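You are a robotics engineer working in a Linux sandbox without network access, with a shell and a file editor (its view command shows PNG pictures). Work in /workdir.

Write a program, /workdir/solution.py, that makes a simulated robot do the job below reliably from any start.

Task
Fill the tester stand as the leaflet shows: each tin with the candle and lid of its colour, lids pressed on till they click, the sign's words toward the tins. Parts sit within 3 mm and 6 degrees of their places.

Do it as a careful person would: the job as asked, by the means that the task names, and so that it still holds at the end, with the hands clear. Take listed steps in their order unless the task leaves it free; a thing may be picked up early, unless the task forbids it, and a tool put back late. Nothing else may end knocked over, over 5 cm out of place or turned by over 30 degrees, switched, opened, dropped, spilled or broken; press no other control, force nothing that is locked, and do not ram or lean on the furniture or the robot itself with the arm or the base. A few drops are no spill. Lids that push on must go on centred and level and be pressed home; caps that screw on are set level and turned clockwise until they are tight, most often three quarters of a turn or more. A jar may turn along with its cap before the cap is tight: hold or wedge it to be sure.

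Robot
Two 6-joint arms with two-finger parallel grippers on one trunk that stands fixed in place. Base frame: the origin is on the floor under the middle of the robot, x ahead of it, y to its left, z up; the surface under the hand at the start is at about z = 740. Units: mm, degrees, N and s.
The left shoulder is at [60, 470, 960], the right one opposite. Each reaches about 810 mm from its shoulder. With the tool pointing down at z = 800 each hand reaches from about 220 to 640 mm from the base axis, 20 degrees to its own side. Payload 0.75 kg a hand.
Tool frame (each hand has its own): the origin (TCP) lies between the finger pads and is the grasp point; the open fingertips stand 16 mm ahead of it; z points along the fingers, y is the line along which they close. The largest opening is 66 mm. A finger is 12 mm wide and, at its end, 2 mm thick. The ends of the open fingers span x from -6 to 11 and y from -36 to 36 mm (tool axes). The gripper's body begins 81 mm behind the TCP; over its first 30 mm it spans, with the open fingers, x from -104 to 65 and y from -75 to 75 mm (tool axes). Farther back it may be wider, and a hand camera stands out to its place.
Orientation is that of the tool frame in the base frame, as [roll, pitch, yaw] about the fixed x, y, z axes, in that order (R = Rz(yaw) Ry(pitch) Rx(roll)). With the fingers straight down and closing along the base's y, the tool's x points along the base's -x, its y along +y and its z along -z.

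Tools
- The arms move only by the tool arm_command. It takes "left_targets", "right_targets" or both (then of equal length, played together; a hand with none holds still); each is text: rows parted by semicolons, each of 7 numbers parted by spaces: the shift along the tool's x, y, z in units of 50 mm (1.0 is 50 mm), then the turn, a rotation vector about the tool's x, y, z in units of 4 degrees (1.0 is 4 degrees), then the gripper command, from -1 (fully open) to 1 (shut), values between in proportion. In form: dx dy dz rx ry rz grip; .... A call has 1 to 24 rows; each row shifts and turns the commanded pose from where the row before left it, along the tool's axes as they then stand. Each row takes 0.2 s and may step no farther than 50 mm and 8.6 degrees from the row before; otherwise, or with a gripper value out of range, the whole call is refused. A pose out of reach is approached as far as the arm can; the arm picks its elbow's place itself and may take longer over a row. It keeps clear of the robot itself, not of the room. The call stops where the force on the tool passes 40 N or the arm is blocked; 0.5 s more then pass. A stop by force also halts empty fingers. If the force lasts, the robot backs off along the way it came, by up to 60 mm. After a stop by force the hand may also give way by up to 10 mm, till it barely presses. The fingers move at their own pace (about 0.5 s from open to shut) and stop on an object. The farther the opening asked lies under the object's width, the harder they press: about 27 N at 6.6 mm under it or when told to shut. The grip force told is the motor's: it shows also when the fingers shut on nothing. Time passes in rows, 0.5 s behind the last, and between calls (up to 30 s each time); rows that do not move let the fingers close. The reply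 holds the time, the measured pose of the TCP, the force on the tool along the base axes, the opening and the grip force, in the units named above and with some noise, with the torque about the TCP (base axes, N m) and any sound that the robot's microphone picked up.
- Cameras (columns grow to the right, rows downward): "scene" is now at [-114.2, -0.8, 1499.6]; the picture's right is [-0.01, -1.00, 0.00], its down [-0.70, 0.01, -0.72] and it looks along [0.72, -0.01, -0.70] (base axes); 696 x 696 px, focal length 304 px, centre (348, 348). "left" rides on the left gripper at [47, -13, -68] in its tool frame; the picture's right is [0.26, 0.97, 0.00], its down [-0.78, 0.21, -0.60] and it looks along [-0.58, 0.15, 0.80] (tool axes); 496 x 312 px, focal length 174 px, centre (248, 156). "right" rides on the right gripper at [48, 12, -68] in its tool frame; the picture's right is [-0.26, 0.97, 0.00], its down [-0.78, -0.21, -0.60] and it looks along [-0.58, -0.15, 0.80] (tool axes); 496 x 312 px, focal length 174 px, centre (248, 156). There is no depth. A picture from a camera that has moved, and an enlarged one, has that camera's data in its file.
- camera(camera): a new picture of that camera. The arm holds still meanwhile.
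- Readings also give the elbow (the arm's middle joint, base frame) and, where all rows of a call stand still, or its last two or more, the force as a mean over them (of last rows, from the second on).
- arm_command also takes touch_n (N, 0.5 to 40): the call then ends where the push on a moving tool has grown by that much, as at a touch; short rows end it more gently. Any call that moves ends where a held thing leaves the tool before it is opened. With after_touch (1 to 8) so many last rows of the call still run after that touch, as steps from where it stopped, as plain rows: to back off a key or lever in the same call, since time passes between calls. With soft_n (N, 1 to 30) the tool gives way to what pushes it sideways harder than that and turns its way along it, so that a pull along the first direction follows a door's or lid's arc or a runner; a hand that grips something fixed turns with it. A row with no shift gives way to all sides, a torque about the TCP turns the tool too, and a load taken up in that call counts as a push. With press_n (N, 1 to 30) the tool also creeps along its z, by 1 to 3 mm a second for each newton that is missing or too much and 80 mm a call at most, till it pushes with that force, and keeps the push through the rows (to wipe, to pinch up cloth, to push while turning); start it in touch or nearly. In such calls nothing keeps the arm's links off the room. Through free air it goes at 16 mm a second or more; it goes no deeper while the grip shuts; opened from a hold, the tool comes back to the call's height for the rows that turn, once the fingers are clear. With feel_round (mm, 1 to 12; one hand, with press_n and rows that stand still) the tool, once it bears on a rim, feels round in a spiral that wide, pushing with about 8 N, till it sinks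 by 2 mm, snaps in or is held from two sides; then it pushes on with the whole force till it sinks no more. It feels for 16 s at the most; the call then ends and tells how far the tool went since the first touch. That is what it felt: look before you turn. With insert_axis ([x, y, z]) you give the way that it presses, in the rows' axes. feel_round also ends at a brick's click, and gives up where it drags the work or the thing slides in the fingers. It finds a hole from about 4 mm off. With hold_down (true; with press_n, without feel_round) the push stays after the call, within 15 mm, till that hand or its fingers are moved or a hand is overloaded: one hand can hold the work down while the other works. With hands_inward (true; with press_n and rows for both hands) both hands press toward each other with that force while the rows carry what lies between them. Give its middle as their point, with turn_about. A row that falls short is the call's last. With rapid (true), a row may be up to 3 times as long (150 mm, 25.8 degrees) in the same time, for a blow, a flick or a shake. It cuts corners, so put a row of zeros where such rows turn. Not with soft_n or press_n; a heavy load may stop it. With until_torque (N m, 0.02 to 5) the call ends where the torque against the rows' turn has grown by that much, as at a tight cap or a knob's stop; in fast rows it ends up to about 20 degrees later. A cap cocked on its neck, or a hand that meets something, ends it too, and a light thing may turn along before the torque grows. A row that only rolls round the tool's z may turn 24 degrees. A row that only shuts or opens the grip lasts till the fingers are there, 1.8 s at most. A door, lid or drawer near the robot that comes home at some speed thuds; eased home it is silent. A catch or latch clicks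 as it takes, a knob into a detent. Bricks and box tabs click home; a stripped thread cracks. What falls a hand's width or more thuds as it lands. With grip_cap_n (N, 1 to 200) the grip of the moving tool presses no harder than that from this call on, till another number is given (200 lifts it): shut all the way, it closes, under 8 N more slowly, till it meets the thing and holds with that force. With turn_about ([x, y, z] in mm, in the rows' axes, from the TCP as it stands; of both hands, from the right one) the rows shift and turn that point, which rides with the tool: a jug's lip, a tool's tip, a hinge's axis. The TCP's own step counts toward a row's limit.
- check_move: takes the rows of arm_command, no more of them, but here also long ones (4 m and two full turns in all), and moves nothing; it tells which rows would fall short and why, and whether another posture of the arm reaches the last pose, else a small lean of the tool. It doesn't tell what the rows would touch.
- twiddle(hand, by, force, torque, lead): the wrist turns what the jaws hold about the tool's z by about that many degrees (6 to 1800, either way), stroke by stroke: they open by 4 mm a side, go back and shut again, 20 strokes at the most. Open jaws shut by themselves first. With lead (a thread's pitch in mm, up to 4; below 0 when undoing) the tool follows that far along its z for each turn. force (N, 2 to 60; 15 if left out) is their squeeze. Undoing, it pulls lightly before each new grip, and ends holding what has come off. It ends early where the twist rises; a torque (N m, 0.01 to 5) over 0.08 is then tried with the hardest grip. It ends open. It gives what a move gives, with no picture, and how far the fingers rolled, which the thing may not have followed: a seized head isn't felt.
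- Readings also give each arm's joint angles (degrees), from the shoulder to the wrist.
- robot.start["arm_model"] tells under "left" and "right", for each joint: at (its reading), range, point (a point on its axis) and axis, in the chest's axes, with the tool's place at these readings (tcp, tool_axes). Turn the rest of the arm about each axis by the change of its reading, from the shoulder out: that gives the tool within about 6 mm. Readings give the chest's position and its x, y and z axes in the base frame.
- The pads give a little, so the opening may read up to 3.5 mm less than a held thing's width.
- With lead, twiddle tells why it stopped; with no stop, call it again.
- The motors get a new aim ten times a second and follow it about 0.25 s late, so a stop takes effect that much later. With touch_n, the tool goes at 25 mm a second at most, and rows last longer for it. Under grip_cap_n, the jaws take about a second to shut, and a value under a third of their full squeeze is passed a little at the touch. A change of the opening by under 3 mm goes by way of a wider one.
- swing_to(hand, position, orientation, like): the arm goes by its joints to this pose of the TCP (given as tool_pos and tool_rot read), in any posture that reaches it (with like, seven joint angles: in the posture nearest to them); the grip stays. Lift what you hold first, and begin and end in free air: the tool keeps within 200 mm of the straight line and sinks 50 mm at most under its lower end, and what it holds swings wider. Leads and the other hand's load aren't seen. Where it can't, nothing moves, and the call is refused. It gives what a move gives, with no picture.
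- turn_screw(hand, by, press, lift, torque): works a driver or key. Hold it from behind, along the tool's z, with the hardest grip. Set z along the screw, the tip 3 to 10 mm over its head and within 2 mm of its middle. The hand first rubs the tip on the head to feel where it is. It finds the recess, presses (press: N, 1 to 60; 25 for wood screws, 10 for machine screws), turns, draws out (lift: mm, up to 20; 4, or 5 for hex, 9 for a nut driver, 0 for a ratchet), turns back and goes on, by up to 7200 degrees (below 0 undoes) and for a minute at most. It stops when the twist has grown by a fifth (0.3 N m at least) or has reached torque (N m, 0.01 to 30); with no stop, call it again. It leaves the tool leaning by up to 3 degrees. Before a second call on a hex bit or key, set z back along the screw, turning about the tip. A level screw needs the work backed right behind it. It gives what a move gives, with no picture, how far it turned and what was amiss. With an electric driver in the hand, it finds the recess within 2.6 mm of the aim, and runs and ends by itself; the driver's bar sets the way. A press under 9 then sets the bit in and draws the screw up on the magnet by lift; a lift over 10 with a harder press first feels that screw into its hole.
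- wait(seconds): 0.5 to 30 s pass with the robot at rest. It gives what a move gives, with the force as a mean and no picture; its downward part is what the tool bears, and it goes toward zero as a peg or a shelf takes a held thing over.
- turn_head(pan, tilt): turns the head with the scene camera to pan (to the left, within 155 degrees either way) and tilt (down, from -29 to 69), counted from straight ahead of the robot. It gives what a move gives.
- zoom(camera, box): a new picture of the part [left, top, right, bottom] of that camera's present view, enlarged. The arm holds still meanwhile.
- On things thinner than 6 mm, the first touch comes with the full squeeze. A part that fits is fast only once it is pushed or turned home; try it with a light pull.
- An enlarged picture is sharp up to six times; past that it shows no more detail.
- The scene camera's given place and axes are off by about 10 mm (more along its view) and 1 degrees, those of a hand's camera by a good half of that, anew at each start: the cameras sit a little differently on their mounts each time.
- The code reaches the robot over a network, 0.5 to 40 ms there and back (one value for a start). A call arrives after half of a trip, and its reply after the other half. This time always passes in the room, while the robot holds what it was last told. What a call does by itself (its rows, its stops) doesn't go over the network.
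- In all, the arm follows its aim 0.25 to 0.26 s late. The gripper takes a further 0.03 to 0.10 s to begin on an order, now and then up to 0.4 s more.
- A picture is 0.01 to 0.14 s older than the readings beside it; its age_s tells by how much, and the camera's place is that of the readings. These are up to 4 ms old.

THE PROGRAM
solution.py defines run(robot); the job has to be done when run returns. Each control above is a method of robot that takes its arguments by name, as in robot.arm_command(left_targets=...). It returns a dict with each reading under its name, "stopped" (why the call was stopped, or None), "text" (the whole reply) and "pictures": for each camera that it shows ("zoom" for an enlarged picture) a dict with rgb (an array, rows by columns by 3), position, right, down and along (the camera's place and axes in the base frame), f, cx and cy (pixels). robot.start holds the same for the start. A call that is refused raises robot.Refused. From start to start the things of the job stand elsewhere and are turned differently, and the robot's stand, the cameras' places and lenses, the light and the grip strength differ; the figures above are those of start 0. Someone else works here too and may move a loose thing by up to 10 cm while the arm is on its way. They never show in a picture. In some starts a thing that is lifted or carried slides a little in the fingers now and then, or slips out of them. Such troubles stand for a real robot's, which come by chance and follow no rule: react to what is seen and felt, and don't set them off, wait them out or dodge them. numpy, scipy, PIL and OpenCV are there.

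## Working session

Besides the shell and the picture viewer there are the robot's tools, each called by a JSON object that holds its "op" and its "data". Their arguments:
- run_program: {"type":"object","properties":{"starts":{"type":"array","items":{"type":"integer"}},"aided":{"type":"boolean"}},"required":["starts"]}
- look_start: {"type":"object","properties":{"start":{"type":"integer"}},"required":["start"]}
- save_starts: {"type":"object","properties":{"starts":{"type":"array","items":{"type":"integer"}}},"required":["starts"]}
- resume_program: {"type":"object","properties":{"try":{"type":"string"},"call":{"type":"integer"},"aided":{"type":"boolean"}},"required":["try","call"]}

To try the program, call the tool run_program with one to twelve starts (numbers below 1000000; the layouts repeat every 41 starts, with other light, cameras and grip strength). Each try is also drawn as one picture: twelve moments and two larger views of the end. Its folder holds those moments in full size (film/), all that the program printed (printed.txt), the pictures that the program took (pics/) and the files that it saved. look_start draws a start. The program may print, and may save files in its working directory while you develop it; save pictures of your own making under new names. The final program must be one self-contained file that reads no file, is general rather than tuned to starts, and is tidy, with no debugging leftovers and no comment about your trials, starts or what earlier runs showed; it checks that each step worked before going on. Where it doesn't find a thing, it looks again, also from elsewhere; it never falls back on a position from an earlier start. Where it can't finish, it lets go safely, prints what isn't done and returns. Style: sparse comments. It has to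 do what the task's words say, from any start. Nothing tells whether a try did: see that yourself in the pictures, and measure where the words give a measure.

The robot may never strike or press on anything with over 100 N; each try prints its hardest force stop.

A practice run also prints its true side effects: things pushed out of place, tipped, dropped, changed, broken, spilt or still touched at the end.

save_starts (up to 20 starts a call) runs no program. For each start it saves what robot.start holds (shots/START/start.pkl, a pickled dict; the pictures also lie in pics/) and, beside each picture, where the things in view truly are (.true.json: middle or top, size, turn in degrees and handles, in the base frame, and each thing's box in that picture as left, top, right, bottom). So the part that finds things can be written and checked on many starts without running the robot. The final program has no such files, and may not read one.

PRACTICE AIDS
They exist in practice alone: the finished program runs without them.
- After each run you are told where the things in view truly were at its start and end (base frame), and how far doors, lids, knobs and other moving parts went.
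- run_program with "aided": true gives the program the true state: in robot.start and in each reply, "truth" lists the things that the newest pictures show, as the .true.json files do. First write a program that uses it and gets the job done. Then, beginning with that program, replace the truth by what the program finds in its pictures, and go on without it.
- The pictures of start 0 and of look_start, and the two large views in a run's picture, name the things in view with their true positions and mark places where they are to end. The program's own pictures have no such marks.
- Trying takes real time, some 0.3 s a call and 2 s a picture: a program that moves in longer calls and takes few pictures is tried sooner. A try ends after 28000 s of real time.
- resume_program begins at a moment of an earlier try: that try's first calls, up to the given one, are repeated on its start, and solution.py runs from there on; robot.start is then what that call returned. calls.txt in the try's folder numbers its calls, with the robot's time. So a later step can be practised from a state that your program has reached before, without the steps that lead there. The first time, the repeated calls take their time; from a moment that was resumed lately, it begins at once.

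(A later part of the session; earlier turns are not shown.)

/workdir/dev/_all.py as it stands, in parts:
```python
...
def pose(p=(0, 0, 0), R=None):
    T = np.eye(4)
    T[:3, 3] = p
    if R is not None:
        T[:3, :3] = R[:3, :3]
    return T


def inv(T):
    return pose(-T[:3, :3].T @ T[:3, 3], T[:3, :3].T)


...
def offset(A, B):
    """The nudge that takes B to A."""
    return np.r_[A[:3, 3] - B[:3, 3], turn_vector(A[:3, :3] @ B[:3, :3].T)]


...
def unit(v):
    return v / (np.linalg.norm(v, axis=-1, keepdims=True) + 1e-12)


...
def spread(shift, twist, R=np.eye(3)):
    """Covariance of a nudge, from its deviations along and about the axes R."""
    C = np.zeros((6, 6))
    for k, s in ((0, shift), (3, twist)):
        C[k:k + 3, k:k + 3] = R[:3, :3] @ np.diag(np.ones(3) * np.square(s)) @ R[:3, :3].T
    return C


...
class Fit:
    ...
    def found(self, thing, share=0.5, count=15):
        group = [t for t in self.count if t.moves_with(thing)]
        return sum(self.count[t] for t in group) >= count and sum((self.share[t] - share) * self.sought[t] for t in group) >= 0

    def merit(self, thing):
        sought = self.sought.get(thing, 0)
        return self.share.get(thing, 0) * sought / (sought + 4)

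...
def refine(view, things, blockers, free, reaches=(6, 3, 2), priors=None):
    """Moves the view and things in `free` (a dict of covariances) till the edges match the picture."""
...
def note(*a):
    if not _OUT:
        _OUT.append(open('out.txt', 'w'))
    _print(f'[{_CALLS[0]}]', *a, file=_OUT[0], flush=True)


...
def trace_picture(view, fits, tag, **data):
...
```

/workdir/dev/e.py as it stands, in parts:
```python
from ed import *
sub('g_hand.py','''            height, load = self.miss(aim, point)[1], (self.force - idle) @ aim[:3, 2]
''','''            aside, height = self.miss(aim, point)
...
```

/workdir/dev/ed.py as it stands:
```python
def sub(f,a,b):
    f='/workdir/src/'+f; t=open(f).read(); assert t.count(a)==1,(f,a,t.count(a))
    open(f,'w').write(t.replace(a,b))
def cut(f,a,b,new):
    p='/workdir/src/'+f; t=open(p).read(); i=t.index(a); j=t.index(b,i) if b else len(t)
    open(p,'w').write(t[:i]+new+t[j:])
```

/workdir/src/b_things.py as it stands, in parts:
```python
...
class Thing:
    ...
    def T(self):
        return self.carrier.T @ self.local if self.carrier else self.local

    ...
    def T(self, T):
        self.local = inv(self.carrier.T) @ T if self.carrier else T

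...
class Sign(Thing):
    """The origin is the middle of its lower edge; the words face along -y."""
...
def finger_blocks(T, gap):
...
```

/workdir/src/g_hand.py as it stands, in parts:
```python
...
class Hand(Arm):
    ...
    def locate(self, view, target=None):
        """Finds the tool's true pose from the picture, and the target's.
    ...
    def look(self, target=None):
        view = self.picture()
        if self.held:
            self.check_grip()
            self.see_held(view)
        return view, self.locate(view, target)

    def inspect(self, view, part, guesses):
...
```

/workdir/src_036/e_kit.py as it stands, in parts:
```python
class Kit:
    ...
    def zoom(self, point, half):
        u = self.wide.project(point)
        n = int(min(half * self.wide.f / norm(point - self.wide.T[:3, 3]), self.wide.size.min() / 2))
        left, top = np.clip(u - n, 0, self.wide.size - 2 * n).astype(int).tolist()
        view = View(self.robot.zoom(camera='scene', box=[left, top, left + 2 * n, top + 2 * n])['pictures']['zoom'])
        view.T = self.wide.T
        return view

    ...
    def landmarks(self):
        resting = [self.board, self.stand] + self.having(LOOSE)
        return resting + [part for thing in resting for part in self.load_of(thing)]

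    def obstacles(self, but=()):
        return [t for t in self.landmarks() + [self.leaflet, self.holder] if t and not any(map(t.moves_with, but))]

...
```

View /workdir/dev/m.png

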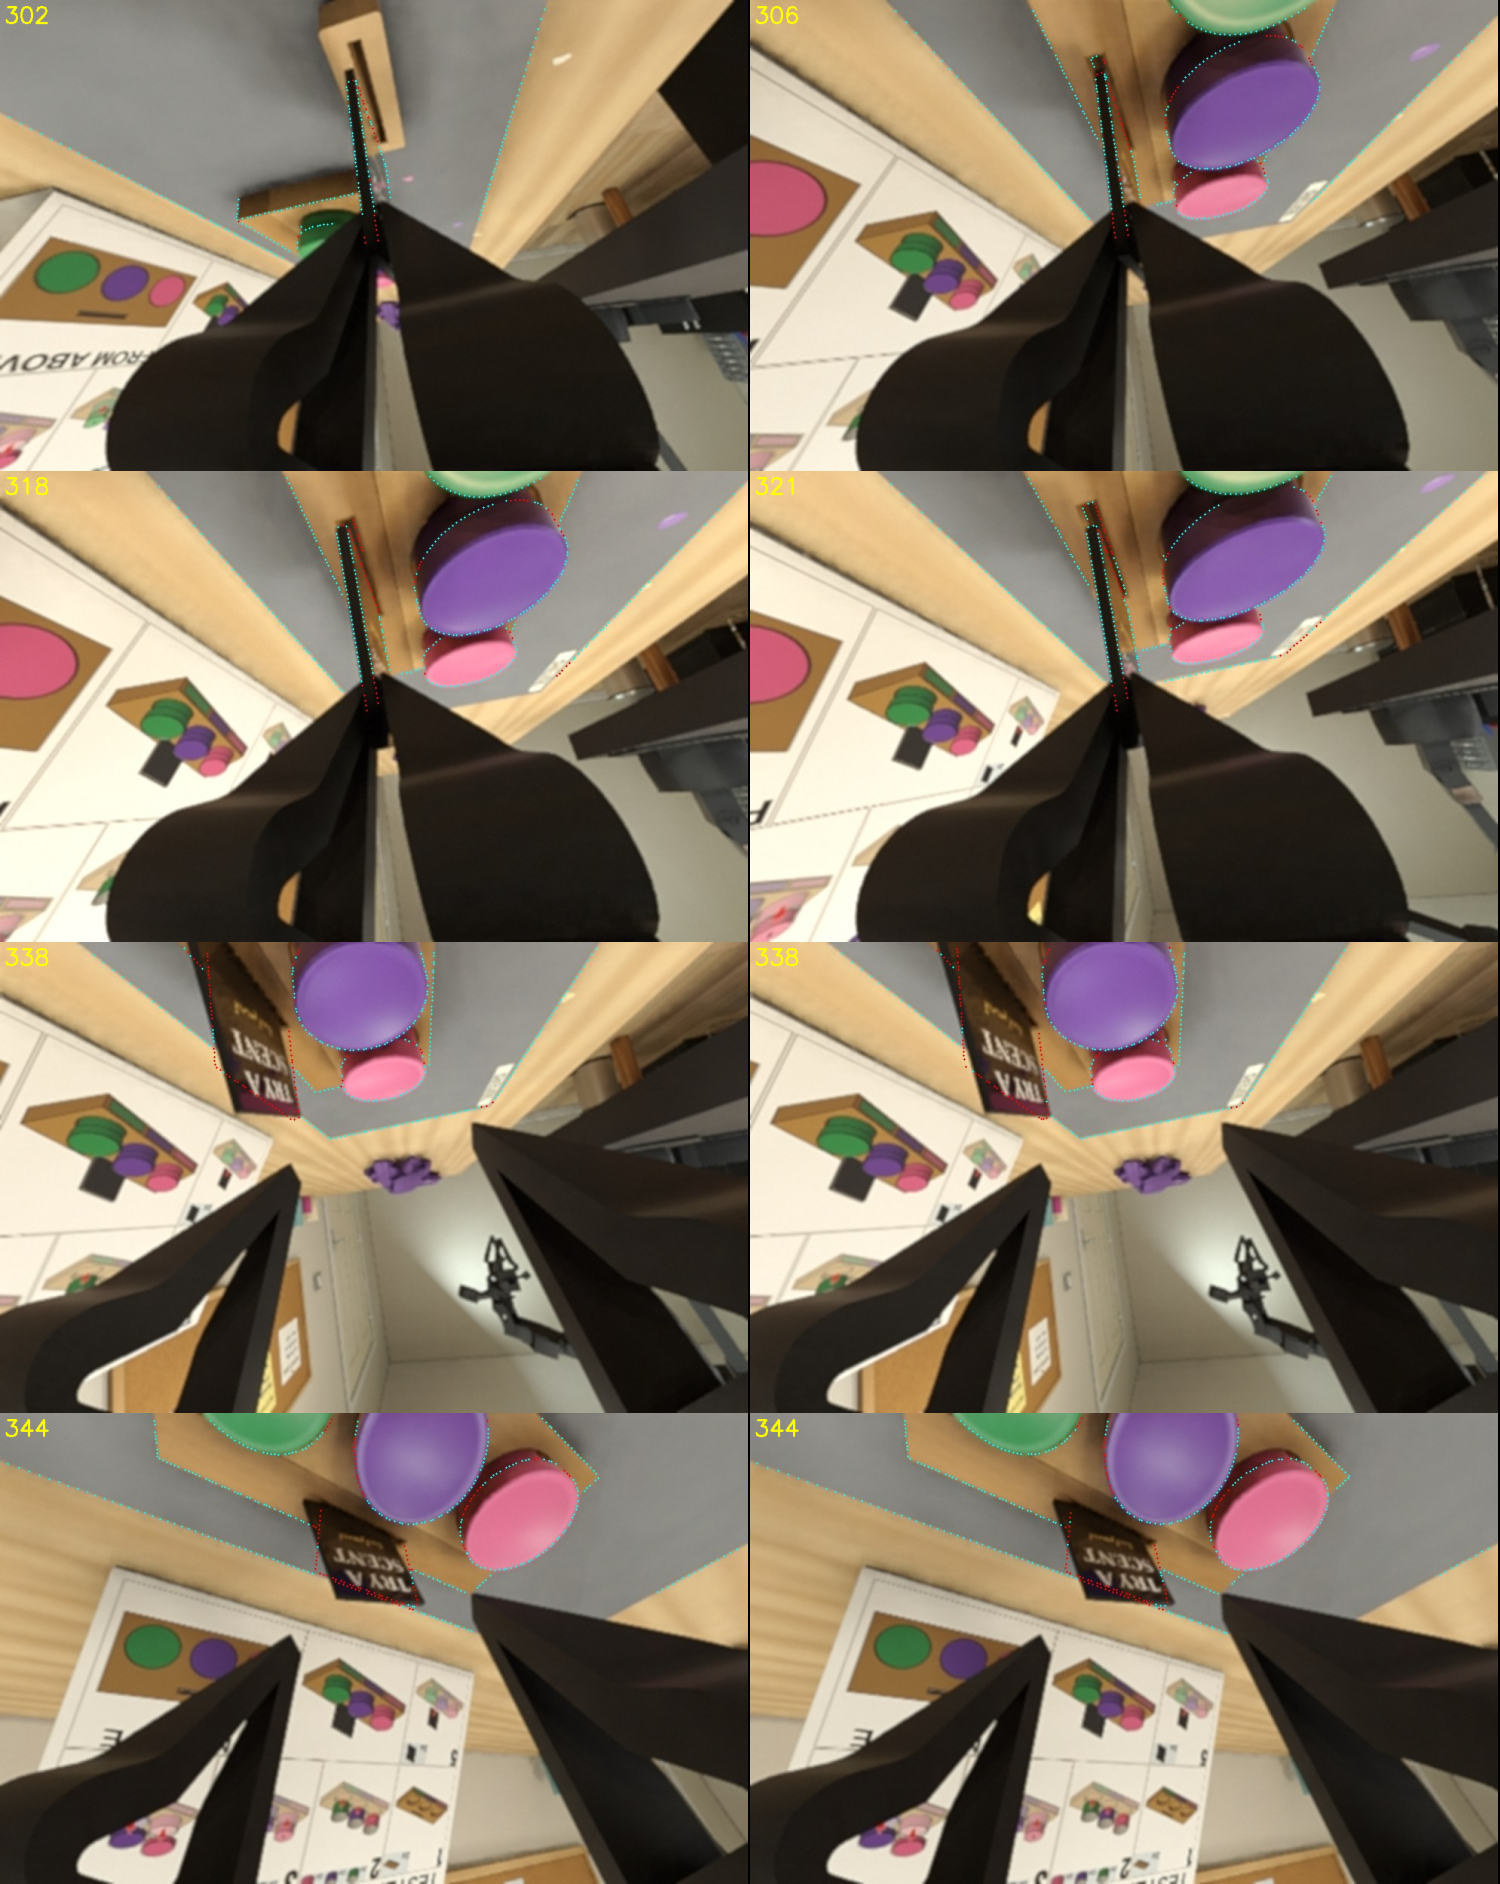

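```bash
cd /workdir/src; cat c_vision.py e_kit.py y_debug.py
```

```text
PURE_HUES = ((322, 369), (245, 322), (80, 175))
WARM_HUES = ((318, 376), (245, 374), (56, 175))  # light from the wood tints the parts' sides


def sample(image, u):
    u = np.asarray(u, np.float32)
    flat = u.reshape(-1, u.shape[-2], 2)
    parts = [cv2.remap(image, flat[k:k + 30000], None, cv2.INTER_LINEAR, borderMode=cv2.BORDER_REPLICATE)
             for k in range(0, len(flat), 30000)]
    return np.concatenate(parts).reshape(u.shape[:-1] + image.shape[2:])


class View:
    def __init__(self, picture):
        self.rgb = np.asarray(picture['rgb'], np.uint8)
        U, _, V = np.linalg.svd(np.array([picture['right'], picture['down'], picture['along']], float).T)
        self.T = pose(picture['position'], U @ V)
        self.f = picture['f']
        self.centre = np.array([picture['cx'], picture['cy']]) - 0.5
        self.size = np.array(self.rgb.shape[1::-1])
        self.image = cv2.GaussianBlur(self.rgb.astype(np.float32), (0, 0), 0.7)
        red, green, blue = cv2.split(self.image)
        red = np.maximum(red, 1.4 * green * (red > 250) * (blue > green + 6))  # restores overexposed pink
        hue, sat, value = cv2.split(cv2.cvtColor(np.dstack([red, green, blue]), cv2.COLOR_RGB2HSV))
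        tinted = (sat > 0.11) & (sat * value > 11)
        self.pure = [tinted & ((hue - lo) % 360 < hi - lo) for lo, hi in PURE_HUES]
        self.pure[PINK] &= sat < 0.67
        dark = (value < 0.45 * np.median(value)) & ~self.pure[PURPLE] & ~self.pure[GREEN]
        masks = [tinted & ((hue - lo) % 360 < hi - lo) for lo, hi in WARM_HUES]
        masks += [(sat > 0.24) & (hue > 12) & (hue < 55) & (value > 30), (sat < 0.2) & (value > 50) & (value < 215),
                  (value < 95) & (sat * value < 28), dark, value >= 0]
        self.masks = [m.astype(np.float32) for m in masks]
        self.value, self.sat = value, sat

    def project(self, X):
        Y = apply(inv(self.T), X)
        return self.f * Y[..., :2] / np.maximum(Y[..., 2:], 1.0) + self.centre

    def rays(self, u):
        u = np.asarray(u, float)
        return unit(np.concatenate([(u - self.centre) / self.f, np.ones(u.shape[:-1] + (1,))], -1)) @ self.T[:3, :3].T

    def on_plane(self, u, z):
        ray = self.rays(u)
        return self.T[:3, 3] + ray * (z - self.T[2, 3]) / ray[..., 2:]

    def contains(self, u, border=3):
        return ((u > border) & (u < self.size - 1 - border)).all(-1)


class Edges:
    """The edge samples of some things that a view should show, about three pixels apart."""

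    def __init__(self, view, things, blockers):
        eye = view.T[:3, 3]
        parts = [np.vstack([np.empty((0, 13))] + t.edges(apply(inv(t.T), eye))) for t in things]
        for t, E in zip(things, parts):
            E[:, :9] = (E[:, :9].reshape(-1, 3) @ t.T[:3, :3].T).reshape(-1, 9)
            E[:, :3] += t.p
        E = np.vstack(parts)
        owner = np.repeat(np.arange(len(things)), [len(p) for p in parts])
        u = view.project(E[:, :3])
        step = view.project(E[:, :3] + 0.5 * E[:, 3:6]) - view.project(E[:, :3] - 0.5 * E[:, 3:6])
        depth = (E[:, :3] - eye) @ view.T[:3, 2]
        keep = np.diff(np.floor(np.cumsum(np.minimum(norm(step) / 3, 1))), prepend=0) > 0
        index = np.flatnonzero(keep & view.contains(u) & (depth > 15))
        for b in blockers:
            margin = -0.5 if b.kind == 'board' else 2.0 * norm(b.p - eye) / view.f
            margin = min(margin, 0.8) if b.kind == 'stand' or b.carrier else margin
            hidden = b.covers(eye, E[index, :3], margin)
            if b in things:
                hidden &= owner[index] != things.index(b)
            index = index[~hidden]
        E, depth = E[index], depth[index, None]
        self.view, self.X, self.u, self.owner = view, E[:, :3], u[index], owner[index]
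        self.material, self.outline, self.shade, self.weight = E[:, 9].astype(int), E[:, 10] > 0, E[:, 11], E[:, 12]
        self.tangent = unit(step[index])
        n = self.tangent[:, ::-1] * [-1, 1]
        inward = view.project(self.X + 0.3 * E[:, 6:9]) - self.u
        self.normal = n * np.where((inward * n).sum(1) > 0, -1, 1)[:, None]
        along = -(self.normal * (self.u - view.centre)).sum(1, keepdims=True)
        self.gradient = np.c_[view.f * self.normal, along] / depth @ view.T[:3, :3].T

    def masks_at(self, masks, u):
        out = np.zeros(u.shape[:-1], np.float32)
        for m in np.unique(self.material):
            out[self.material == m] = sample(masks[m], u[self.material == m])
        return out

    def candidates(self, reach):
        """Where along each outward normal the picture has edges, and how well these suit."""
        s = np.arange(-reach - 1, reach + 1.01, 0.5)
        u = self.u[:, None] + s[:, None] * self.normal[:, None]
        profile = sum(sample(self.view.image, u + k * self.tangent[:, None]) for k in (-1.2, 0, 1.2)) / 3
        change = profile[:, 2:] - profile[:, :-2]
        g = norm(change)
        a, b, c = g[:, :-2], g[:, 1:-1], g[:, 2:]
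        where = s[2:-2] + (0.25 * (a - c) / np.minimum(a - 2 * b + c, -1e-6)).clip(-0.5, 0.5)
        u, n = u[:, 2:-2], self.normal[:, None]
        inside = np.maximum(*(self.masks_at(self.view.masks, u - k * n) for k in (1.2, 2.2)))
        outside = self.masks_at(self.view.masks, u + 3 * n) * self.outline[:, None]
        quality = ((b >= a) & (b > c) & (b > 3.5)) * b / (b + 12) * (0.08 + 0.92 * inside) * (1 - 0.5 * outside)
        return where, quality * (self.shade[:, None] * change[:, 1:-1].sum(2) <= 0)


class Fit:
    """How well the edges of each thing were found, and how sure the poses are."""

    def __init__(self):
        self.share, self.count, self.sought, self.cov = {}, {}, {}, {}

    def found(self, thing, share=0.5, count=15):
        group = [t for t in self.count if t.moves_with(thing)]
        return sum(self.count[t] for t in group) >= count and sum((self.share[t] - share) * self.sought[t] for t in group) >= 0

    def merit(self, thing):
        sought = self.sought.get(thing, 0)
        return self.share.get(thing, 0) * sought / (sought + 4)

    def total(self):
        return sum(self.count.values())

    def overall(self):
        return self.total() / max(sum(self.sought.values()), 1)


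def refine(view, things, blockers, free, reaches=(6, 3, 2), priors=None):
    """Moves the view and things in `free` (a dict of covariances) till the edges match the picture."""
    bodies = list(free)
    priors = {b: (priors or {}).get(b, b.T) for b in bodies}
    information = np.zeros((6 * len(bodies),) * 2)
    for k, b in enumerate(bodies):
        information[6 * k:6 * k + 6, 6 * k:6 * k + 6] = np.linalg.inv(free[b])
    fit = Fit()
    for reach in reaches:
        E = Edges(view, things, blockers)
        if len(E.X) < 6:
            return Fit()
        where, quality = E.candidates(reach)
        J = np.hstack([np.c_[E.gradient, np.radians(np.cross(E.X - b.T[:3, 3], E.gradient))]
                       * (-1 if b is view else np.array([t.moves_with(b) for t in things])[E.owner, None])
                       for b in bodies])
        pull = information @ np.concatenate([offset(priors[b], b.T) for b in bodies])
        x, rows = np.zeros(J.shape[1]), np.arange(len(J))
        for scale in np.geomspace(0.6 * reach, max(0.2 * reach, 0.6), 5):
            match = quality / (1 + ((where - (J @ x)[:, None]) / scale) ** 2)
            best = match.argmax(1)
            d = where[rows, best]
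            w = E.weight * match[rows, best] / (1 + ((d - J @ x) / (2 * scale)) ** 2) / scale ** 2
            H = J.T @ (J * w[:, None]) + information
            x = np.linalg.solve(H, J.T @ (w * d) + pull)
        for k, b in enumerate(bodies):
            b.T = nudged(b.T, x[6 * k:6 * k + 6])
    good = (np.abs(d - J @ x) < 1.0) & (quality[rows, best] > 0.15)
    cov = np.linalg.inv(H)
    fit.cov = {b: cov[6 * k:6 * k + 6, 6 * k:6 * k + 6] for k, b in enumerate(bodies)}
    for k, t in enumerate(things):
        mine = E.owner == k
        fit.count[t], fit.sought[t] = int(good[mine].sum()), int(mine.sum())
        fit.share[t] = (E.weight * good)[mine].sum() / max(E.weight[mine].sum(), 1)
    fit.E, fit.good, fit.res = E, good, d - J @ x  #DBG
    return fit


def rough_poses(view, things, blockers, body, cov, tries=1500, keep=3):
    """Poses of the view or of a thing, drawn from cov, at which the outlines enclose the right colours."""
    E = Edges(view, things, blockers)
    if E.outline.sum() < 6:
        return []
    weight = E.outline / np.sqrt(np.bincount(E.owner, E.outline)[E.owner] + 20)
    index = np.flatnonzero(E.outline)
    index = index[::1 + len(index) // 300]
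    X, normal, weight, E.material = E.X[index], E.normal[index, None], weight[index], E.material[index]
    origin, sign = body.T[:3, 3], -1 if body is view else 1
    random = np.random.default_rng(0)
    root = np.linalg.cholesky(cov)

    def score(x, blur):
        masks = {m: cv2.GaussianBlur(view.masks[m], (0, 0), blur) for m in np.unique(E.material)}
        R = Rotation.from_rotvec(sign * x[:, 3:], degrees=True).as_matrix()
        u = view.project(np.einsum('kij,nj->nki', R, X - origin) + origin + sign * x[:, :3])
        contrast = E.masks_at(masks, u - 1.3 * blur * normal) - E.masks_at(masks, u + 1.3 * blur * normal)
        return weight @ contrast

    x = random.normal(size=(tries, 6)) @ root.T * random.uniform(0.3, 1.5, (tries, 1))
    for blur, scale, count in ((4, 0.3, 20), (2.5, 0.12, 10), (1.5, 0.05, keep)):
        best = x[np.argsort(-score(x, blur))[:count]]
        x = np.r_[best, np.repeat(best, 30, 0) + scale * random.normal(size=(30 * count, 6)) @ root.T]
    return [nudged(body.T, b) for b in best]


def search(view, things, blockers, free, reaches=(5, 3, 2)):
    """Like refine, for one body that may be far from where it is thought to be."""
    body, = free
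    priors, results = {body: body.T}, []
    for body.T in [body.T] + rough_poses(view, things, blockers, body, free[body]):
        fit = refine(view, things, blockers, free, reaches, priors)
        results.append((sum(fit.count[t] * fit.share[t] for t in fit.count), fit, body.T))
    _, fit, body.T = best_first(results)[0]
    return fit
class Kit:
    """What is known of the things on the table, and the scene camera that watches them."""

    def __init__(self, robot):
        self.robot, self.misses, self.screens = robot, [], []
        self.wide = View(robot.camera(camera='scene')['pictures']['scene'])
        self.scene = view = self.zoom(guess_board(self.wide).p, 600)
        self.board, self.stand, self.holder = find_board(view), Stand(pose()), None
        self.leaflet = find_leaflet(view, self.board)
        find_stand(view, self.board, self.stand)
        self.rounds = {(k, c): Round(k, c, pose()) for k in SIZES for c in COLOURS}
        self.sign = Sign(pose())
        self.parts = [*self.rounds.values(), self.sign]
        for part in self.parts:
            part.state = LOST
        self.find_standing()
        things = self.landmarks()
        for reaches in ((4, 3), (3, 2, 2)):
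            free = {t: self.play(t, 3.0) for t in things[1:]}
            refine(view, things, self.obstacles(), {view: spread([6, 6, 8], 0.6, view.T), **free}, reaches)
        self.wide.T = view.T

    def zoom(self, point, half):
        u = self.wide.project(point)
        n = int(min(half * self.wide.f / norm(point - self.wide.T[:3, 3]), self.wide.size.min() / 2))
        left, top = np.clip(u - n, 0, self.wide.size - 2 * n).astype(int).tolist()
        view = View(self.robot.zoom(camera='scene', box=[left, top, left + 2 * n, top + 2 * n])['pictures']['zoom'])
        view.T = self.wide.T
        return view

    def having(self, *states):
        return [part for part in self.parts if part.state in states]

    def mark(self, part, state, T=None):
        T = part.T if T is None else T
        for load in self.load_of(part) if state == LOST else []:
            self.mark(load, LOST)
        part.tumbled |= (part.state, state) == (HELD, LOST)
        part.state, part.carrier = state, self.base_of(part) if state == SEATED else None
        part.T = T

    def doubt(self, part):
        """Only a look from close by can find the part there again."""
        self.mark(part, LOST)
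        self.misses.append((part, part.middle))

    def load_of(self, thing):
        return [part for part in self.having(SEATED) if part.carrier.moves_with(thing)]

    def landmarks(self):
        resting = [self.board, self.stand] + self.having(LOOSE)
        return resting + [part for thing in resting for part in self.load_of(thing)]

    def obstacles(self, but=()):
        return [t for t in self.landmarks() + [self.leaflet, self.holder] if t and not any(map(t.moves_with, but))]

    def play(self, thing, shift):
        """How far a resting thing may be from its known pose."""
        spin = 0.1 if isinstance(thing, Round) and upright(thing.T) else shift * (1.0 if thing is self.sign else 0.4)
        if 0.5 < angle(thing.axis, EZ) % 90 < 89.5 or (thing is self.stand and may_tip(self.board, thing)):
            return spread([shift, shift, 0.8], [2.5, 2.5, spin])
        return spread([shift, shift, 0.005], [0.005, 0.005, spin])

    def base_of(self, part):
        return self.stand if part.kind in ('tin', 'sign') else self.rounds['tin', part.colour]

    def place_of(self, part):
        """Where the part belongs, and how far above that it enters its base."""
        if part.kind == 'sign':
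            return self.stand.T @ pose([0, SLOT_Y, SLOT_FLOOR]), STAND_TOP - SLOT_FLOOR
        if part.kind == 'tin':
            return self.stand.T @ pose([*POCKETS[part.colour], POCKET_FLOOR]), STAND_TOP - POCKET_FLOOR
        tin, z = self.base_of(part), SEAT_IN_TIN[part.kind]
        return tin.T @ pose(z * EZ), tin.height - z

    def above_seat(self, part):
        """How far the part still has to go down; infinitely far unless it has entered its place squarely."""
        place, entry = self.place_of(part)
        T = inv(place) @ part.T
        askew = norm(turn_vector(T)) if part is self.sign else angle(T[:3, 2], EZ)
        self.misfit = np.round([norm(T[:2, 3]), T[2, 3], askew], 1)  #DBG
        slack = 2.5 if part.kind == 'candle' else 1
        return T[2, 3] if T[2, 3] < entry - 4 * slack and norm(T[:2, 3]) < 3.5 * slack and askew < 6 * slack else np.inf

    def ready_for(self, part):
        base = self.base_of(part)
        before = self.rounds['candle', part.colour] if part.kind == 'lid' else base
        return base is self.stand or before.state == SEATED

    def survey(self, screens):
        """Checks that things are still where they were, and finds those that are not."""
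        view = self.zoom(self.board.p, 600)
        self.scene, self.screens = view, screens
        things, blockers = self.landmarks(), self.obstacles() + screens
        before = {t: t.T for t in things if not t.carrier}
        fit = refine(view, things, blockers, {t: self.play(t, 1.5) for t in before}, (3, 2, 2))
        note('survey', *[f'{t.name}:{fit.share[t]:.2f}/{fit.sought[t]}' + (f'({norm(t.p - before[t][:3, 3]):.1f})' if t in before else '') for t in things])  #DBG
        trace_picture(view, [fit], 's')  #DBG
        for thing, T in before.items():
            if thing is not self.board and norm(thing.p - T[:3, 3]) < 2.5:
                thing.T = T
        if fit.sought.get(self.stand, 0) > 30 and fit.share[self.stand] < 0.5:
            find_stand(view, self.board, self.stand, self.load_of(self.stand), screens)
        for part in things[2:]:
            if fit.sought.get(part, 0) > 12 and not (part.kind == 'candle' and part.carrier):
                least = min(0.25 if part.carrier else 0.45, 0.7 * part.likeness - 0.05)
                part.likeness = likeness(view, part, paint_mask(view, part), [t for t in blockers[1:] if t is not part])
                if part.likeness < least:
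                    note('gone', part.name, part.likeness)  #DBG
                    self.mark(part, LOST)
        note('   like', *[f'{t.likeness:.2f}' for t in things[2:]])  #DBG
        self.find_standing()

    def find_standing(self):
        """Looks in the scene camera's picture for lost parts that stand on the board or the table."""
        for least in (0.55, 0.38):
            others = self.obstacles([self.board, self.holder if self.sign.state == LOST else None]) + self.screens
            found = [(merit, part, T) for part in self.having(LOST)
                     for merit, T in standing_poses(self.scene, part, self.board, others) if merit > least]
            for merit, part, T in best_first(found):
                taken = [p.middle for p in self.having(LOOSE) if p.colour == part.colour]
                taken += [where for p, where in self.misses if p is part]
                if part.state == LOST and all(norm(apply(T, part.height / 2 * EZ) - p) > 25 for p in taken):
                    self.mark(part, LOOSE, T)
                    part.likeness = merit
                    part.merit = merit  #DBG
                    note('found', part.name, round(merit, 2), part.middle.round(), round(angle(part.axis, EZ)))  #DBG
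                    if part is self.sign:
                        match_face(self.scene, part, others)
                        self.holder = holder_under(part)

    def traces_of(self, part, view, screens):
        """Points near which the view shows something of the part's colour."""
        _, patches = stray_paint(view, part, self.board, self.obstacles() + self.stand.markings() + screens)
        return [view.on_plane(patch.mean(0), BOARD_Z + 25) for patch in patches[:4]]

    def find_tumbled(self, part, view, fingers):
        """Looks for a lost part in any attitude, in a hand camera's picture and the scene camera's together."""
        others, found = self.obstacles([self.board]), [(0, part.T)]
        views = {view: others + fingers, self.scene: others + self.screens}
        masks = {v: paint_mask(v, part) for v in views}
        for p in self.traces_of(part, view, fingers):
            if norm(p - view.T[:3, 3]) > 320:
                continue
            part.T = part.centred(p, np.eye(3))
            for part.T in tumbled_poses(part, [Silhouette(v, part, self.board, views[v]) for v in views]):
                for k, (part.T, cov) in enumerate([(part.T, spread(1.5, 6)), *resting_poses(part, self.board)]):
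                    merit = refine(view, [part], views[view], {part: cov}, (6, 4, 2)).merit(part)
                    near, far = (likeness(v, part, masks[v], views[v]) for v in views)
                    found.append((merit * near * (0.6 + 0.4 * far) * (1.1 if k else 1), part.T))
        merit, T = best_first(found)[0]
        note('TUMBLED', part.name, round(merit, 2), apply(T, part.height / 2 * EZ).round(), round(angle(T[:3, 2], EZ)))  #DBG
        keep_kit(self, part, view, fingers, T)  #DBG
        if merit > 0.4:
            self.mark(part, LOOSE, T)
            part.tumbled, part.likeness = True, 0
            if part.kind in MARKED_FACES:
                match_face(view, part, views[view])
import pickle, time, os, sys
np.set_printoptions(suppress=True, precision=2, linewidth=220)
_OUT = []
_print = print
_CALLS = [0]
_T0 = time.time()


def note(*a):
    if not _OUT:
        _OUT.append(open('out.txt', 'w'))
    _print(f'[{_CALLS[0]}]', *a, file=_OUT[0], flush=True)


class Counted:
    def __init__(self, robot):
        self.robot, self.start, self.Refused = robot, robot.start, robot.Refused

    def __getattr__(self, name):
        def call(**k):
            _CALLS[0] += 1
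            return getattr(self.robot, name)(**k)
        return call


def trace_call(arm, rows):
    r = arm.reply
    extra = {k: v for k, v in r.items() if v and not k.startswith(('left', 'right', 'chest', 'head', 'clock', 'text', 'pictures', 'truth'))}
    if extra:
        note('  !!', extra)


def trace_follow(arm, T, way):
    note('     mv', arm.side[0], apply(arm.tool, PINCH).round(1), 'err', offset(arm.tool, T).round(1), 'F', arm.force.round(), 'gap', arm.gap,
         ''.join('-+.'[w] for w in way), 'lag', (arm.command - arm.joints), 'q', arm.joints.round())


def trace_picture(view, fits, tag, **data):
    k = 2 if view.size[0] < 600 else 1
    im = cv2.resize(view.rgb, None, fx=k, fy=k, interpolation=cv2.INTER_CUBIC)
    for fit in fits:
        if hasattr(fit, 'E'):
            for u, g in zip((fit.E.u + .5) * k - .5, fit.good):
                cv2.circle(im, (int(round(u[0])), int(round(u[1]))), 1, (0, 255, 255) if g else (255, 0, 0), -1)
    cv2.imwrite(f'v{_CALLS[0]:04d}_{tag}.jpg', im[..., ::-1], [cv2.IMWRITE_JPEG_QUALITY, 88])


def keep(tag, *data):
    with open(tag + '.pkl', 'ab') as f:
        pickle.dump((_CALLS[0], *data), f)


def keep_kit(kit, part, view, fingers, T):
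    V = lambda v: (v.rgb, v.T, v.f, v.centre)
    B = lambda b: b and (b.T, b.solid)
    keep('kit', part.name, V(view), V(kit.scene), list(map(B, fingers)), list(map(B, kit.screens)), B(kit.leaflet), B(kit.holder),
         kit.board.T, kit.stand.T, [(p.state, p.T) for p in [*kit.rounds.values(), kit.sign]])
    part.T = T
    trace_picture(view, [refine(view, [part], fingers, {part: spread(0.001, 0.001)}, (2,))], 't')
```

```bash
cd /workdir/dev; cat only.py; cat t38.py; cat t35.py; python3 t38.py 034 036 037 039;  python3 t35.py 034 036 037 039
```

```text
ONLY=['sign']
import glob,re,sys,numpy as np
out=[]
for f in sorted(sum([glob.glob(f'/workdir/runs/{r}_start*/out.txt') for r in sys.argv[1:]],[])):
    cur=None; name=None
    for l in open(f):
        if m:=re.search(r'PICK (.*) (left|right) (\d+)',l): name=m[1]; cur=[int(m[3]),f.split('/')[-2].replace('start',''),m[2][0]]; done=False
        if name!='sign' or done: continue
        if m:=re.search(r' look .* sign \[(.*?)\]',l): y=float(m[1].split()[1])
        if m:=re.search(r'inspect sign \[(.*?)\]',l): cur.append('%.1f'%(y+float(m[1].split()[1])))
        if m:=re.search(r'gripped (\S+)',l):
            if float(m[1])<20: out.append(cur)
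        if m:=re.search(r'held \[(.*?)\]',l):
            a=np.array(m[1].split(),float)
            if np.abs(a[[0,2,4]]).max()>.45: cur.append('h(%.1f %.1f %.1f)'%tuple(a[[0,2,4]]))
        if m:=re.search(r'lower r (\S+) t (\S+) h (\S+)',l): last=m.groups()
        if '  felt' in l: cur.append('F@%s,%s,%s'%last)
        if 'lowered' in l: done=True
for o in sorted(out):
    if o[0]>20: print(*o)
import glob,re,sys,numpy as np
out=[]
for f in sorted(sum([glob.glob(f'/workdir/runs/{r}_start*/out.txt') for r in sys.argv[1:]],[])):
    cur=None; name=None
    for l in open(f):
        if m:=re.search(r'PICK (.*) (left|right) (\d+)',l): lean=int(m[3]); name=m[1]; cur=None
        if name!='sign': continue
        if m:=re.search(r'gripped (\S+)',l): gap=float(m[1])
        if m:=re.search(r'PUT (.*) (True|False)',l): cur=[gap>20,lean,f.split('/')[-2].replace('start',''),m[2][0],'']; out.append(cur)
        if cur:
            if 'askew' in l: cur[-1]+='a'
            if '  felt' in l: cur[-1]+='f'
            if 'SETBACK' in l: cur[-1]+='!'
for w in (0,1):
    print('EDGE' if w else 'FACE',' | '.join(' '.join(map(str,o[1:])) for o in sorted(out) if o[0]==w))
24 034_21 r -1.6 0.8 0.3 h(-0.6 0.1 -0.3)
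24 036_50 l 0.6 -0.9 -0.2
24 039_83 r -0.1 0.2 0.3 h(-0.8 -1.3 -1.0)
24 039_91 l 0.7 -0.5 -0.3 h(-1.1 -1.2 -1.1) h(-0.1 -0.0 -0.5) F@0.7,-0.2,13.7
30 034_22 l -0.8 -0.5 -0.7
30 036_46 r -0.2 0.4 -0.1
30 039_87 r 0.4 1.2 1.4 h(1.3 -0.1 2.9) h(2.3 1.8 -0.3) F@2.2,1.2,11.7
35 034_19 r -0.2 0.3 1.6 F@2.8,0.5,14.0
35 034_26 r -0.1 0.0 -1.3 h(0.4 1.5 2.2)
35 037_67 r -1.7 -0.4 0.1 h(-0.7 0.1 0.7)
35 039_67 r -1.7 0.1 0.2 h(-0.8 0.0 0.7)
35 039_89 l -0.2 -0.2 -1.0 h(2.3 0.3 -0.3)
40 036_57 l -1.0 -0.5 -3.0 F@3.2,-0.3,12.6
40 036_61 r -0.6 -0.5 1.4 h(0.6 1.5 -0.5)
40 037_102 r 0.5 0.2 1.1 F@2.4,-1.3,14.5
40 037_143 r 0.6 0.7 0.9 F@1.3,-0.3,11.8
40 037_61 r 1.1 0.4 0.9 h(-0.1 3.1 -2.6)
40 039_102 r 0.7 -0.1 -1.4 h(-1.8 -0.8 0.4)
40 039_82 r -0.0 0.0 -1.1 h(-1.3 -0.0 0.9)
40 039_87 l 1.6 0.7 -2.0 h(-1.5 -0.0 0.4) h(0.4 -0.3 0.5) F@2.4,-0.7,14.5
45 036_43 l -0.7 -0.8 -3.6
50 036_44 r 1.1 1.3 1.5 F@2.0,2.4,11.7
50 039_85 r 2.2 -0.6 -0.9 h(4.2 0.2 3.4)
60 039_70 l -1.5 -2.0 2.5 h(-0.5 0.1 0.8)
FACE 10 034_25 T a | 10 034_53 T a | 10 036_52 T a | 10 036_61 F af | 10 036_64 T a | 10 037_102 F a | 10 037_143 F a | 10 037_25 T a | 10 037_52 T a | 10 037_61 F a | 10 037_66 T a | 10 039_102 F a | 10 039_93 T a | 24 034_21 T a | 24 036_50 T a | 24 039_83 T a | 24 039_91 T af | 30 034_22 T a | 30 036_46 T a | 30 039_87 T afaaf | 35 034_19 T af | 35 034_26 T a | 35 037_67 T a | 35 039_67 T a | 35 039_89 T a | 40 036_57 T af | 40 036_61 T a | 40 037_102 T aaa | 40 037_102 T afafafa! | 40 037_143 T af | 40 037_61 T a | 40 039_102 T a | 40 039_82 T a | 40 039_87 T af | 45 036_43 T a | 50 036_44 T af | 50 039_85 T a | 60 039_70 T a
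EDGE 24 034_27 T a | 24 034_30 T aaa | 35 037_102 T a | 50 036_70 T a | 50 037_70 T a | 55 036_51 T a
```

```bash
cd /workdir; cp -r src src_039; cd dev; python3 - <<'E'
from ed import *
sub('e_kit.py','''    def find_standing(self):
''','''    def watch_sign(self, T, screens):
        """Corrects the pose of the held sign in its own plane, which the hand's camera sees edge on."""
        sign = Sign(T)
        if abs(unit(self.wide.T[:3, 3] - sign.p) @ T[:3, 1]) < 0.35:
            return T
        view = self.zoom(sign.middle, 220)
        free = {view: spread(0.4, 0.01), sign: spread([2, 0.05, 2], [0.1, 5, 0.1], T)}
        fit = refine(view, self.landmarks() + [sign], self.obstacles() + screens + [sign], free, (8, 5, 3, 2))
        note('  watch', offset(inv(T) @ sign.T, pose()).round(1), round(fit.merit(sign), 2), fit.sought.get(sign), offset(view.T, self.wide.T).round(1))  #DBG
        trace_picture(view, [fit], 'w')  #DBG
        return sign.T if fit.found(sign, 0.75, 40) else T

    def find_standing(self):
''')
sub('g_hand.py','''        return view, self.locate(view, target)
''','''        fit = self.locate(view, target)
        if self.held is self.kit.sign:
            screens = self.screens()[::2] + finger_blocks(self.tool, self.gap)
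            self.in_hand = inv(self.tool) @ self.kit.watch_sign(self.tool @ self.in_hand, screens)
        return view, fit
''')
E
python3 build.py only.py
```

```text
1980 lines
```

{"op": "run_program", "data": {"starts": [87,44,57,91], "aided": true}}

```text
start 87: the program ran to its end; ended at 62 s after 51 calls; force stops 0; side effects: none; picture: runs/040_start87/film.png
truly, at the start (base frame, mm): tester stand middle [490.0, -20.0, 761.0], turned -90.0 degrees; pink tester tin middle [585.0, 229.0, 767.0], turned 81.0 degrees; pink tester candle middle [499.0, 193.0, 764.0], turned 52.0 degrees; purple tester tin middle [371.0, 163.0, 767.0], turned 121.0 degrees; purple tester candle middle [663.0, 367.0, 755.0], turned 90.0 degrees; green tester tin middle [389.0, -22.0, 767.0], turned 149.0 degrees; green tester candle middle [510.0, -183.0, 764.0], turned 162.0 degrees; scent sign middle [415.0, -188.0, 786.0], turned -90.0 degrees; pink tester lid middle [296.0, -60.0, 746.0], turned -90.0 degrees; purple tester lid middle [586.0, -142.0, 755.0], turned 81.0 degrees; green tester lid middle [613.0, -319.0, 751.0], turned -152.0 degrees; grey kit board middle [465.0, -20.0, 752.0], turned -90.0 degrees
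truly, at the end (base frame, mm): tester stand middle [490.0, -20.0, 761.0], turned -90.0 degrees; pink tester tin middle [585.0, 229.0, 767.0], turned 81.0 degrees; pink tester candle middle [499.0, 193.0, 764.0], turned 52.0 degrees; purple tester tin middle [371.0, 163.0, 767.0], turned 121.0 degrees; purple tester candle middle [663.0, 367.0, 755.0], turned 90.0 degrees; green tester tin middle [389.0, -22.0, 767.0], turned 149.0 degrees; green tester candle middle [510.0, -183.0, 764.0], turned 162.0 degrees; scent sign middle [526.0, -19.0, 794.0], turned -91.0 degrees; pink tester lid middle [296.0, -60.0, 746.0], turned -90.0 degrees; purple tester lid middle [586.0, -142.0, 755.0], turned 81.0 degrees; green tester lid middle [613.0, -319.0, 751.0], turned -152.0 degrees; brown shipping carton left bottom flap middle [340.0, -710.0, 749.0], turned to 0.0 degrees (shut 90.0, open 0.0); brown shipping carton front bottom flap middle [336.0, -745.0, 742.0], turned to 0.0 degrees (shut 90.0, open 0.0); brown shipping carton left wall middle [430.0, -710.0, 749.0], turned to 2.0 degrees (shut 90.0, open 0.0); purple t-shirt middle [515.0, 652.0, 773.0], its own corners (two of the hem, then the upper outer ends) [[489.0, 608.0, 775.0], [480.0, 631.0, 741.0], [522.0, 692.0, 741.0], [540.0, 535.0, 751.0]], the middle of its top edge [578.0, 645.0, 742.0], 18% lying open; brown shipping carton left top flap middle [520.0, -710.0, 749.0], turned to 0.0 degrees (shut 90.0, open 0.0)
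truly, parts that move: brown shipping carton left bottom flap turns from 90 (shut) to 0 (open) degrees: 0 at the start, 0 to 0 on the way, 0 at the end; brown shipping carton front bottom flap turns from 90 (shut) to 0 (open) degrees: 0 at the start, 0 to 0 on the way, 0 at the end; brown shipping carton left wall turns from 90 (shut) to 0 (open) degrees: 2 at the start, 2 to 2 on the way, 2 at the end; brown shipping carton left top flap turns from 90 (shut) to 0 (open) degrees: 0 at the start, 0 to 0 on the way, 0 at the end
Not in place: pink tin, purple tin, green tin, pink candle, purple candle, green candle, pink lid, purple lid, green lid

start 44: the program ran to its end; ended at 71 s after 52 calls; force stops 0; side effects: none; picture: runs/040_start44/film.png
truly, at the start (base frame, mm): tester stand middle [540.0, -20.0, 761.0], turned -90.0 degrees; pink tester tin middle [417.0, 79.0, 767.0], turned -77.0 degrees; pink tester candle middle [334.0, 160.0, 755.0], turned 7.0 degrees; purple tester tin middle [633.0, -95.0, 767.0], turned 173.0 degrees; purple tester candle middle [610.0, 289.0, 764.0], turned -165.0 degrees; green tester tin middle [639.0, 194.0, 767.0], turned 148.0 degrees; green tester candle middle [502.0, 309.0, 760.0], turned -132.0 degrees; scent sign middle [465.0, -188.0, 786.0], turned -90.0 degrees; pink tester lid middle [448.0, -383.0, 746.0], turned -102.0 degrees; purple tester lid middle [435.0, -43.0, 755.0], turned 35.0 degrees; green tester lid middle [371.0, -157.0, 752.0], turned 75.0 degrees; grey kit board middle [515.0, -20.0, 752.0], turned -90.0 degrees
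truly, at the end (base frame, mm): tester stand middle [541.0, -20.0, 761.0], turned -90.0 degrees; pink tester tin middle [417.0, 79.0, 767.0], turned -77.0 degrees; pink tester candle middle [334.0, 160.0, 755.0], turned 7.0 degrees; purple tester tin middle [633.0, -95.0, 767.0], turned 173.0 degrees; purple tester candle middle [610.0, 289.0, 764.0], turned -165.0 degrees; green tester tin middle [639.0, 194.0, 767.0], turned 148.0 degrees; green tester candle middle [502.0, 309.0, 760.0], turned -132.0 degrees; scent sign middle [575.0, -19.0, 794.0], turned -90.0 degrees; pink tester lid middle [448.0, -383.0, 746.0], turned -102.0 degrees; purple tester lid middle [435.0, -43.0, 755.0], turned 35.0 degrees; green tester lid middle [371.0, -157.0, 752.0], turned 75.0 degrees; brown shipping carton left bottom flap middle [390.0, -710.0, 749.0], turned to 0.0 degrees (shut 90.0, open 0.0); brown shipping carton front bottom flap middle [386.0, -745.0, 742.0], turned to 0.0 degrees (shut 90.0, open 0.0); brown shipping carton left wall middle [480.0, -710.0, 749.0], turned to 2.0 degrees (shut 90.0, open 0.0); purple t-shirt middle [565.0, 652.0, 773.0], its own corners (two of the hem, then the upper outer ends) [[539.0, 608.0, 775.0], [530.0, 631.0, 741.0], [572.0, 692.0, 741.0], [590.0, 535.0, 751.0]], the middle of its top edge [628.0, 645.0, 742.0], 18% lying open; brown shipping carton left top flap middle [570.0, -710.0, 749.0], turned to 0.0 degrees (shut 90.0, open 0.0)
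truly, parts that move: brown shipping carton left bottom flap turns from 90 (shut) to 0 (open) degrees: 0 at the start, 0 to 0 on the way, 0 at the end; brown shipping carton front bottom flap turns from 90 (shut) to 0 (open) degrees: 0 at the start, 0 to 0 on the way, 0 at the end; brown shipping carton left wall turns from 90 (shut) to 0 (open) degrees: 2 at the start, 2 to 2 on the way, 2 at the end; brown shipping carton left top flap turns from 90 (shut) to 0 (open) degrees: 0 at the start, 0 to 0 on the way, 0 at the end
Not in place: pink tin, purple tin, green tin, pink candle, purple candle, green candle, pink lid, purple lid, green lid

start 57: the program ran to its end; ended at 52 s after 49 calls; force stops 0; side effects: none; picture: runs/040_start57/film.png
truly, at the start (base frame, mm): tester stand middle [546.0, 60.0, 761.0], turned -81.0 degrees; pink tester tin middle [567.0, 234.0, 767.0], turned -93.0 degrees; pink tester candle middle [335.0, 131.0, 763.0], turned 95.0 degrees; purple tester tin middle [570.0, 459.0, 758.0], turned 6.0 degrees; purple tester candle middle [415.0, 162.0, 764.0], turned 10.0 degrees; green tester tin middle [408.0, 300.0, 767.0], turned -98.0 degrees; green tester candle middle [428.0, 69.0, 764.0], turned 41.0 degrees; scent sign middle [411.0, -95.0, 786.0], turned -93.0 degrees; pink tester lid middle [481.0, -178.0, 755.0], turned 60.0 degrees; purple tester lid middle [317.0, 40.0, 752.0], turned -99.0 degrees; green tester lid middle [315.0, -118.0, 752.0], turned 61.0 degrees; grey kit board middle [468.0, 71.0, 752.0], turned -93.0 degrees; tester stand leaflet middle [762.0, 126.0, 873.0], turned -87.0 degrees
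truly, at the end (base frame, mm): tester stand middle [545.0, 60.0, 761.0], turned -81.0 degrees; pink tester tin middle [567.0, 235.0, 767.0], turned -93.0 degrees; pink tester candle middle [335.0, 131.0, 763.0], turned 96.0 degrees; purple tester tin middle [570.0, 459.0, 758.0], turned 6.0 degrees; purple tester candle middle [415.0, 162.0, 764.0], turned 10.0 degrees; green tester tin middle [408.0, 301.0, 767.0], turned -98.0 degrees; green tester candle middle [428.0, 70.0, 764.0], turned 41.0 degrees; scent sign middle [581.0, 67.0, 794.0], turned -80.0 degrees; pink tester lid middle [480.0, -178.0, 755.0], turned 60.0 degrees; purple tester lid middle [317.0, 41.0, 752.0], turned -99.0 degrees; green tester lid middle [315.0, -117.0, 752.0], turned 61.0 degrees; brown shipping carton left bottom flap middle [340.0, -610.0, 749.0], turned to 0.0 degrees (shut 90.0, open 0.0); brown shipping carton front bottom flap middle [336.0, -645.0, 742.0], turned to 0.0 degrees (shut 90.0, open 0.0); brown shipping carton left wall middle [430.0, -610.0, 749.0], turned to 2.0 degrees (shut 90.0, open 0.0); brown shipping carton middle [430.0, -645.0, 742.0], turned -90.0 degrees; brown shipping carton back bottom flap middle [336.0, -815.0, 752.0], turned to 0.0 degrees (shut 90.0, open 0.0)
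truly, parts that move: brown shipping carton left bottom flap turns from 90 (shut) to 0 (open) degrees: 0 at the start, 0 to 0 on the way, 0 at the end; brown shipping carton front bottom flap turns from 90 (shut) to 0 (open) degrees: 0 at the start, 0 to 0 on the way, 0 at the end; brown shipping carton left wall turns from 90 (shut) to 0 (open) degrees: 2 at the start, 2 to 2 on the way, 2 at the end; brown shipping carton back bottom flap turns from 90 (shut) to 0 (open) degrees: 0 at the start, 0 to 0 on the way, 0 at the end
Not in place: pink tin, purple tin, green tin, pink candle, purple candle, green candle, pink lid, purple lid, green lid

start 91: the program ran to its end; ended at 62 s after 50 calls; force stops 0; side effects: none; picture: runs/040_start91/film.png
truly, at the start (base frame, mm): tester stand middle [418.0, 83.0, 761.0], turned 88.0 degrees; pink tester tin middle [608.0, 11.0, 764.0], turned 1.0 degrees; pink tester candle middle [334.0, 329.0, 762.0], turned -169.0 degrees; purple tester tin middle [560.0, 140.0, 767.0], turned -167.0 degrees; purple tester candle middle [541.0, 420.0, 760.0], turned -32.0 degrees; green tester tin middle [482.0, 309.0, 767.0], turned 53.0 degrees; green tester candle middle [576.0, 298.0, 764.0], turned -3.0 degrees; scent sign middle [413.0, -75.0, 786.0], turned -91.0 degrees; pink tester lid middle [553.0, -295.0, 746.0], turned 5.0 degrees; purple tester lid middle [527.0, -129.0, 755.0], turned -78.0 degrees; green tester lid middle [385.0, -162.0, 755.0], turned -37.0 degrees; grey kit board middle [467.0, 92.0, 752.0], turned -91.0 degrees
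truly, at the end (base frame, mm): tester stand middle [418.0, 83.0, 761.0], turned 88.0 degrees; pink tester tin middle [608.0, 11.0, 764.0], turned 1.0 degrees; pink tester candle middle [334.0, 329.0, 762.0], turned -169.0 degrees; purple tester tin middle [560.0, 140.0, 767.0], turned -167.0 degrees; purple tester candle middle [541.0, 420.0, 760.0], turned -32.0 degrees; green tester tin middle [482.0, 309.0, 767.0], turned 53.0 degrees; green tester candle middle [576.0, 298.0, 764.0], turned -3.0 degrees; scent sign middle [382.0, 85.0, 794.0], turned 89.0 degrees; pink tester lid middle [553.0, -295.0, 746.0], turned 5.0 degrees; purple tester lid middle [527.0, -129.0, 755.0], turned -78.0 degrees; green tester lid middle [385.0, -162.0, 755.0], turned -37.0 degrees; brown shipping carton left bottom flap middle [340.0, -660.0, 749.0], turned to 0.0 degrees (shut 90.0, open 0.0); brown shipping carton front bottom flap middle [336.0, -695.0, 742.0], turned to 0.0 degrees (shut 90.0, open 0.0); brown shipping carton left wall middle [430.0, -660.0, 749.0], turned to 2.0 degrees (shut 90.0, open 0.0); brown shipping carton middle [430.0, -695.0, 742.0], turned -90.0 degrees; purple t-shirt middle [515.0, 702.0, 773.0], its own corners (two of the hem, then the upper outer ends) [[489.0, 658.0, 775.0], [480.0, 681.0, 741.0], [522.0, 742.0, 741.0], [540.0, 585.0, 751.0]], the middle of its top edge [578.0, 695.0, 742.0], 18% lying open
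truly, parts that move: brown shipping carton left bottom flap turns from 90 (shut) to 0 (open) degrees: 0 at the start, 0 to 0 on the way, 0 at the end; brown shipping carton front bottom flap turns from 90 (shut) to 0 (open) degrees: 0 at the start, 0 to 0 on the way, 0 at the end; brown shipping carton left wall turns from 90 (shut) to 0 (open) degrees: 2 at the start, 2 to 2 on the way, 2 at the end; brown shipping carton left top flap turns from 90 (shut) to 0 (open) degrees: 0 at the start, 0 to 0 on the way, 0 at the end
Not in place: pink tin, purple tin, green tin, pink candle, purple candle, green candle, pink lid, purple lid, green lid
```

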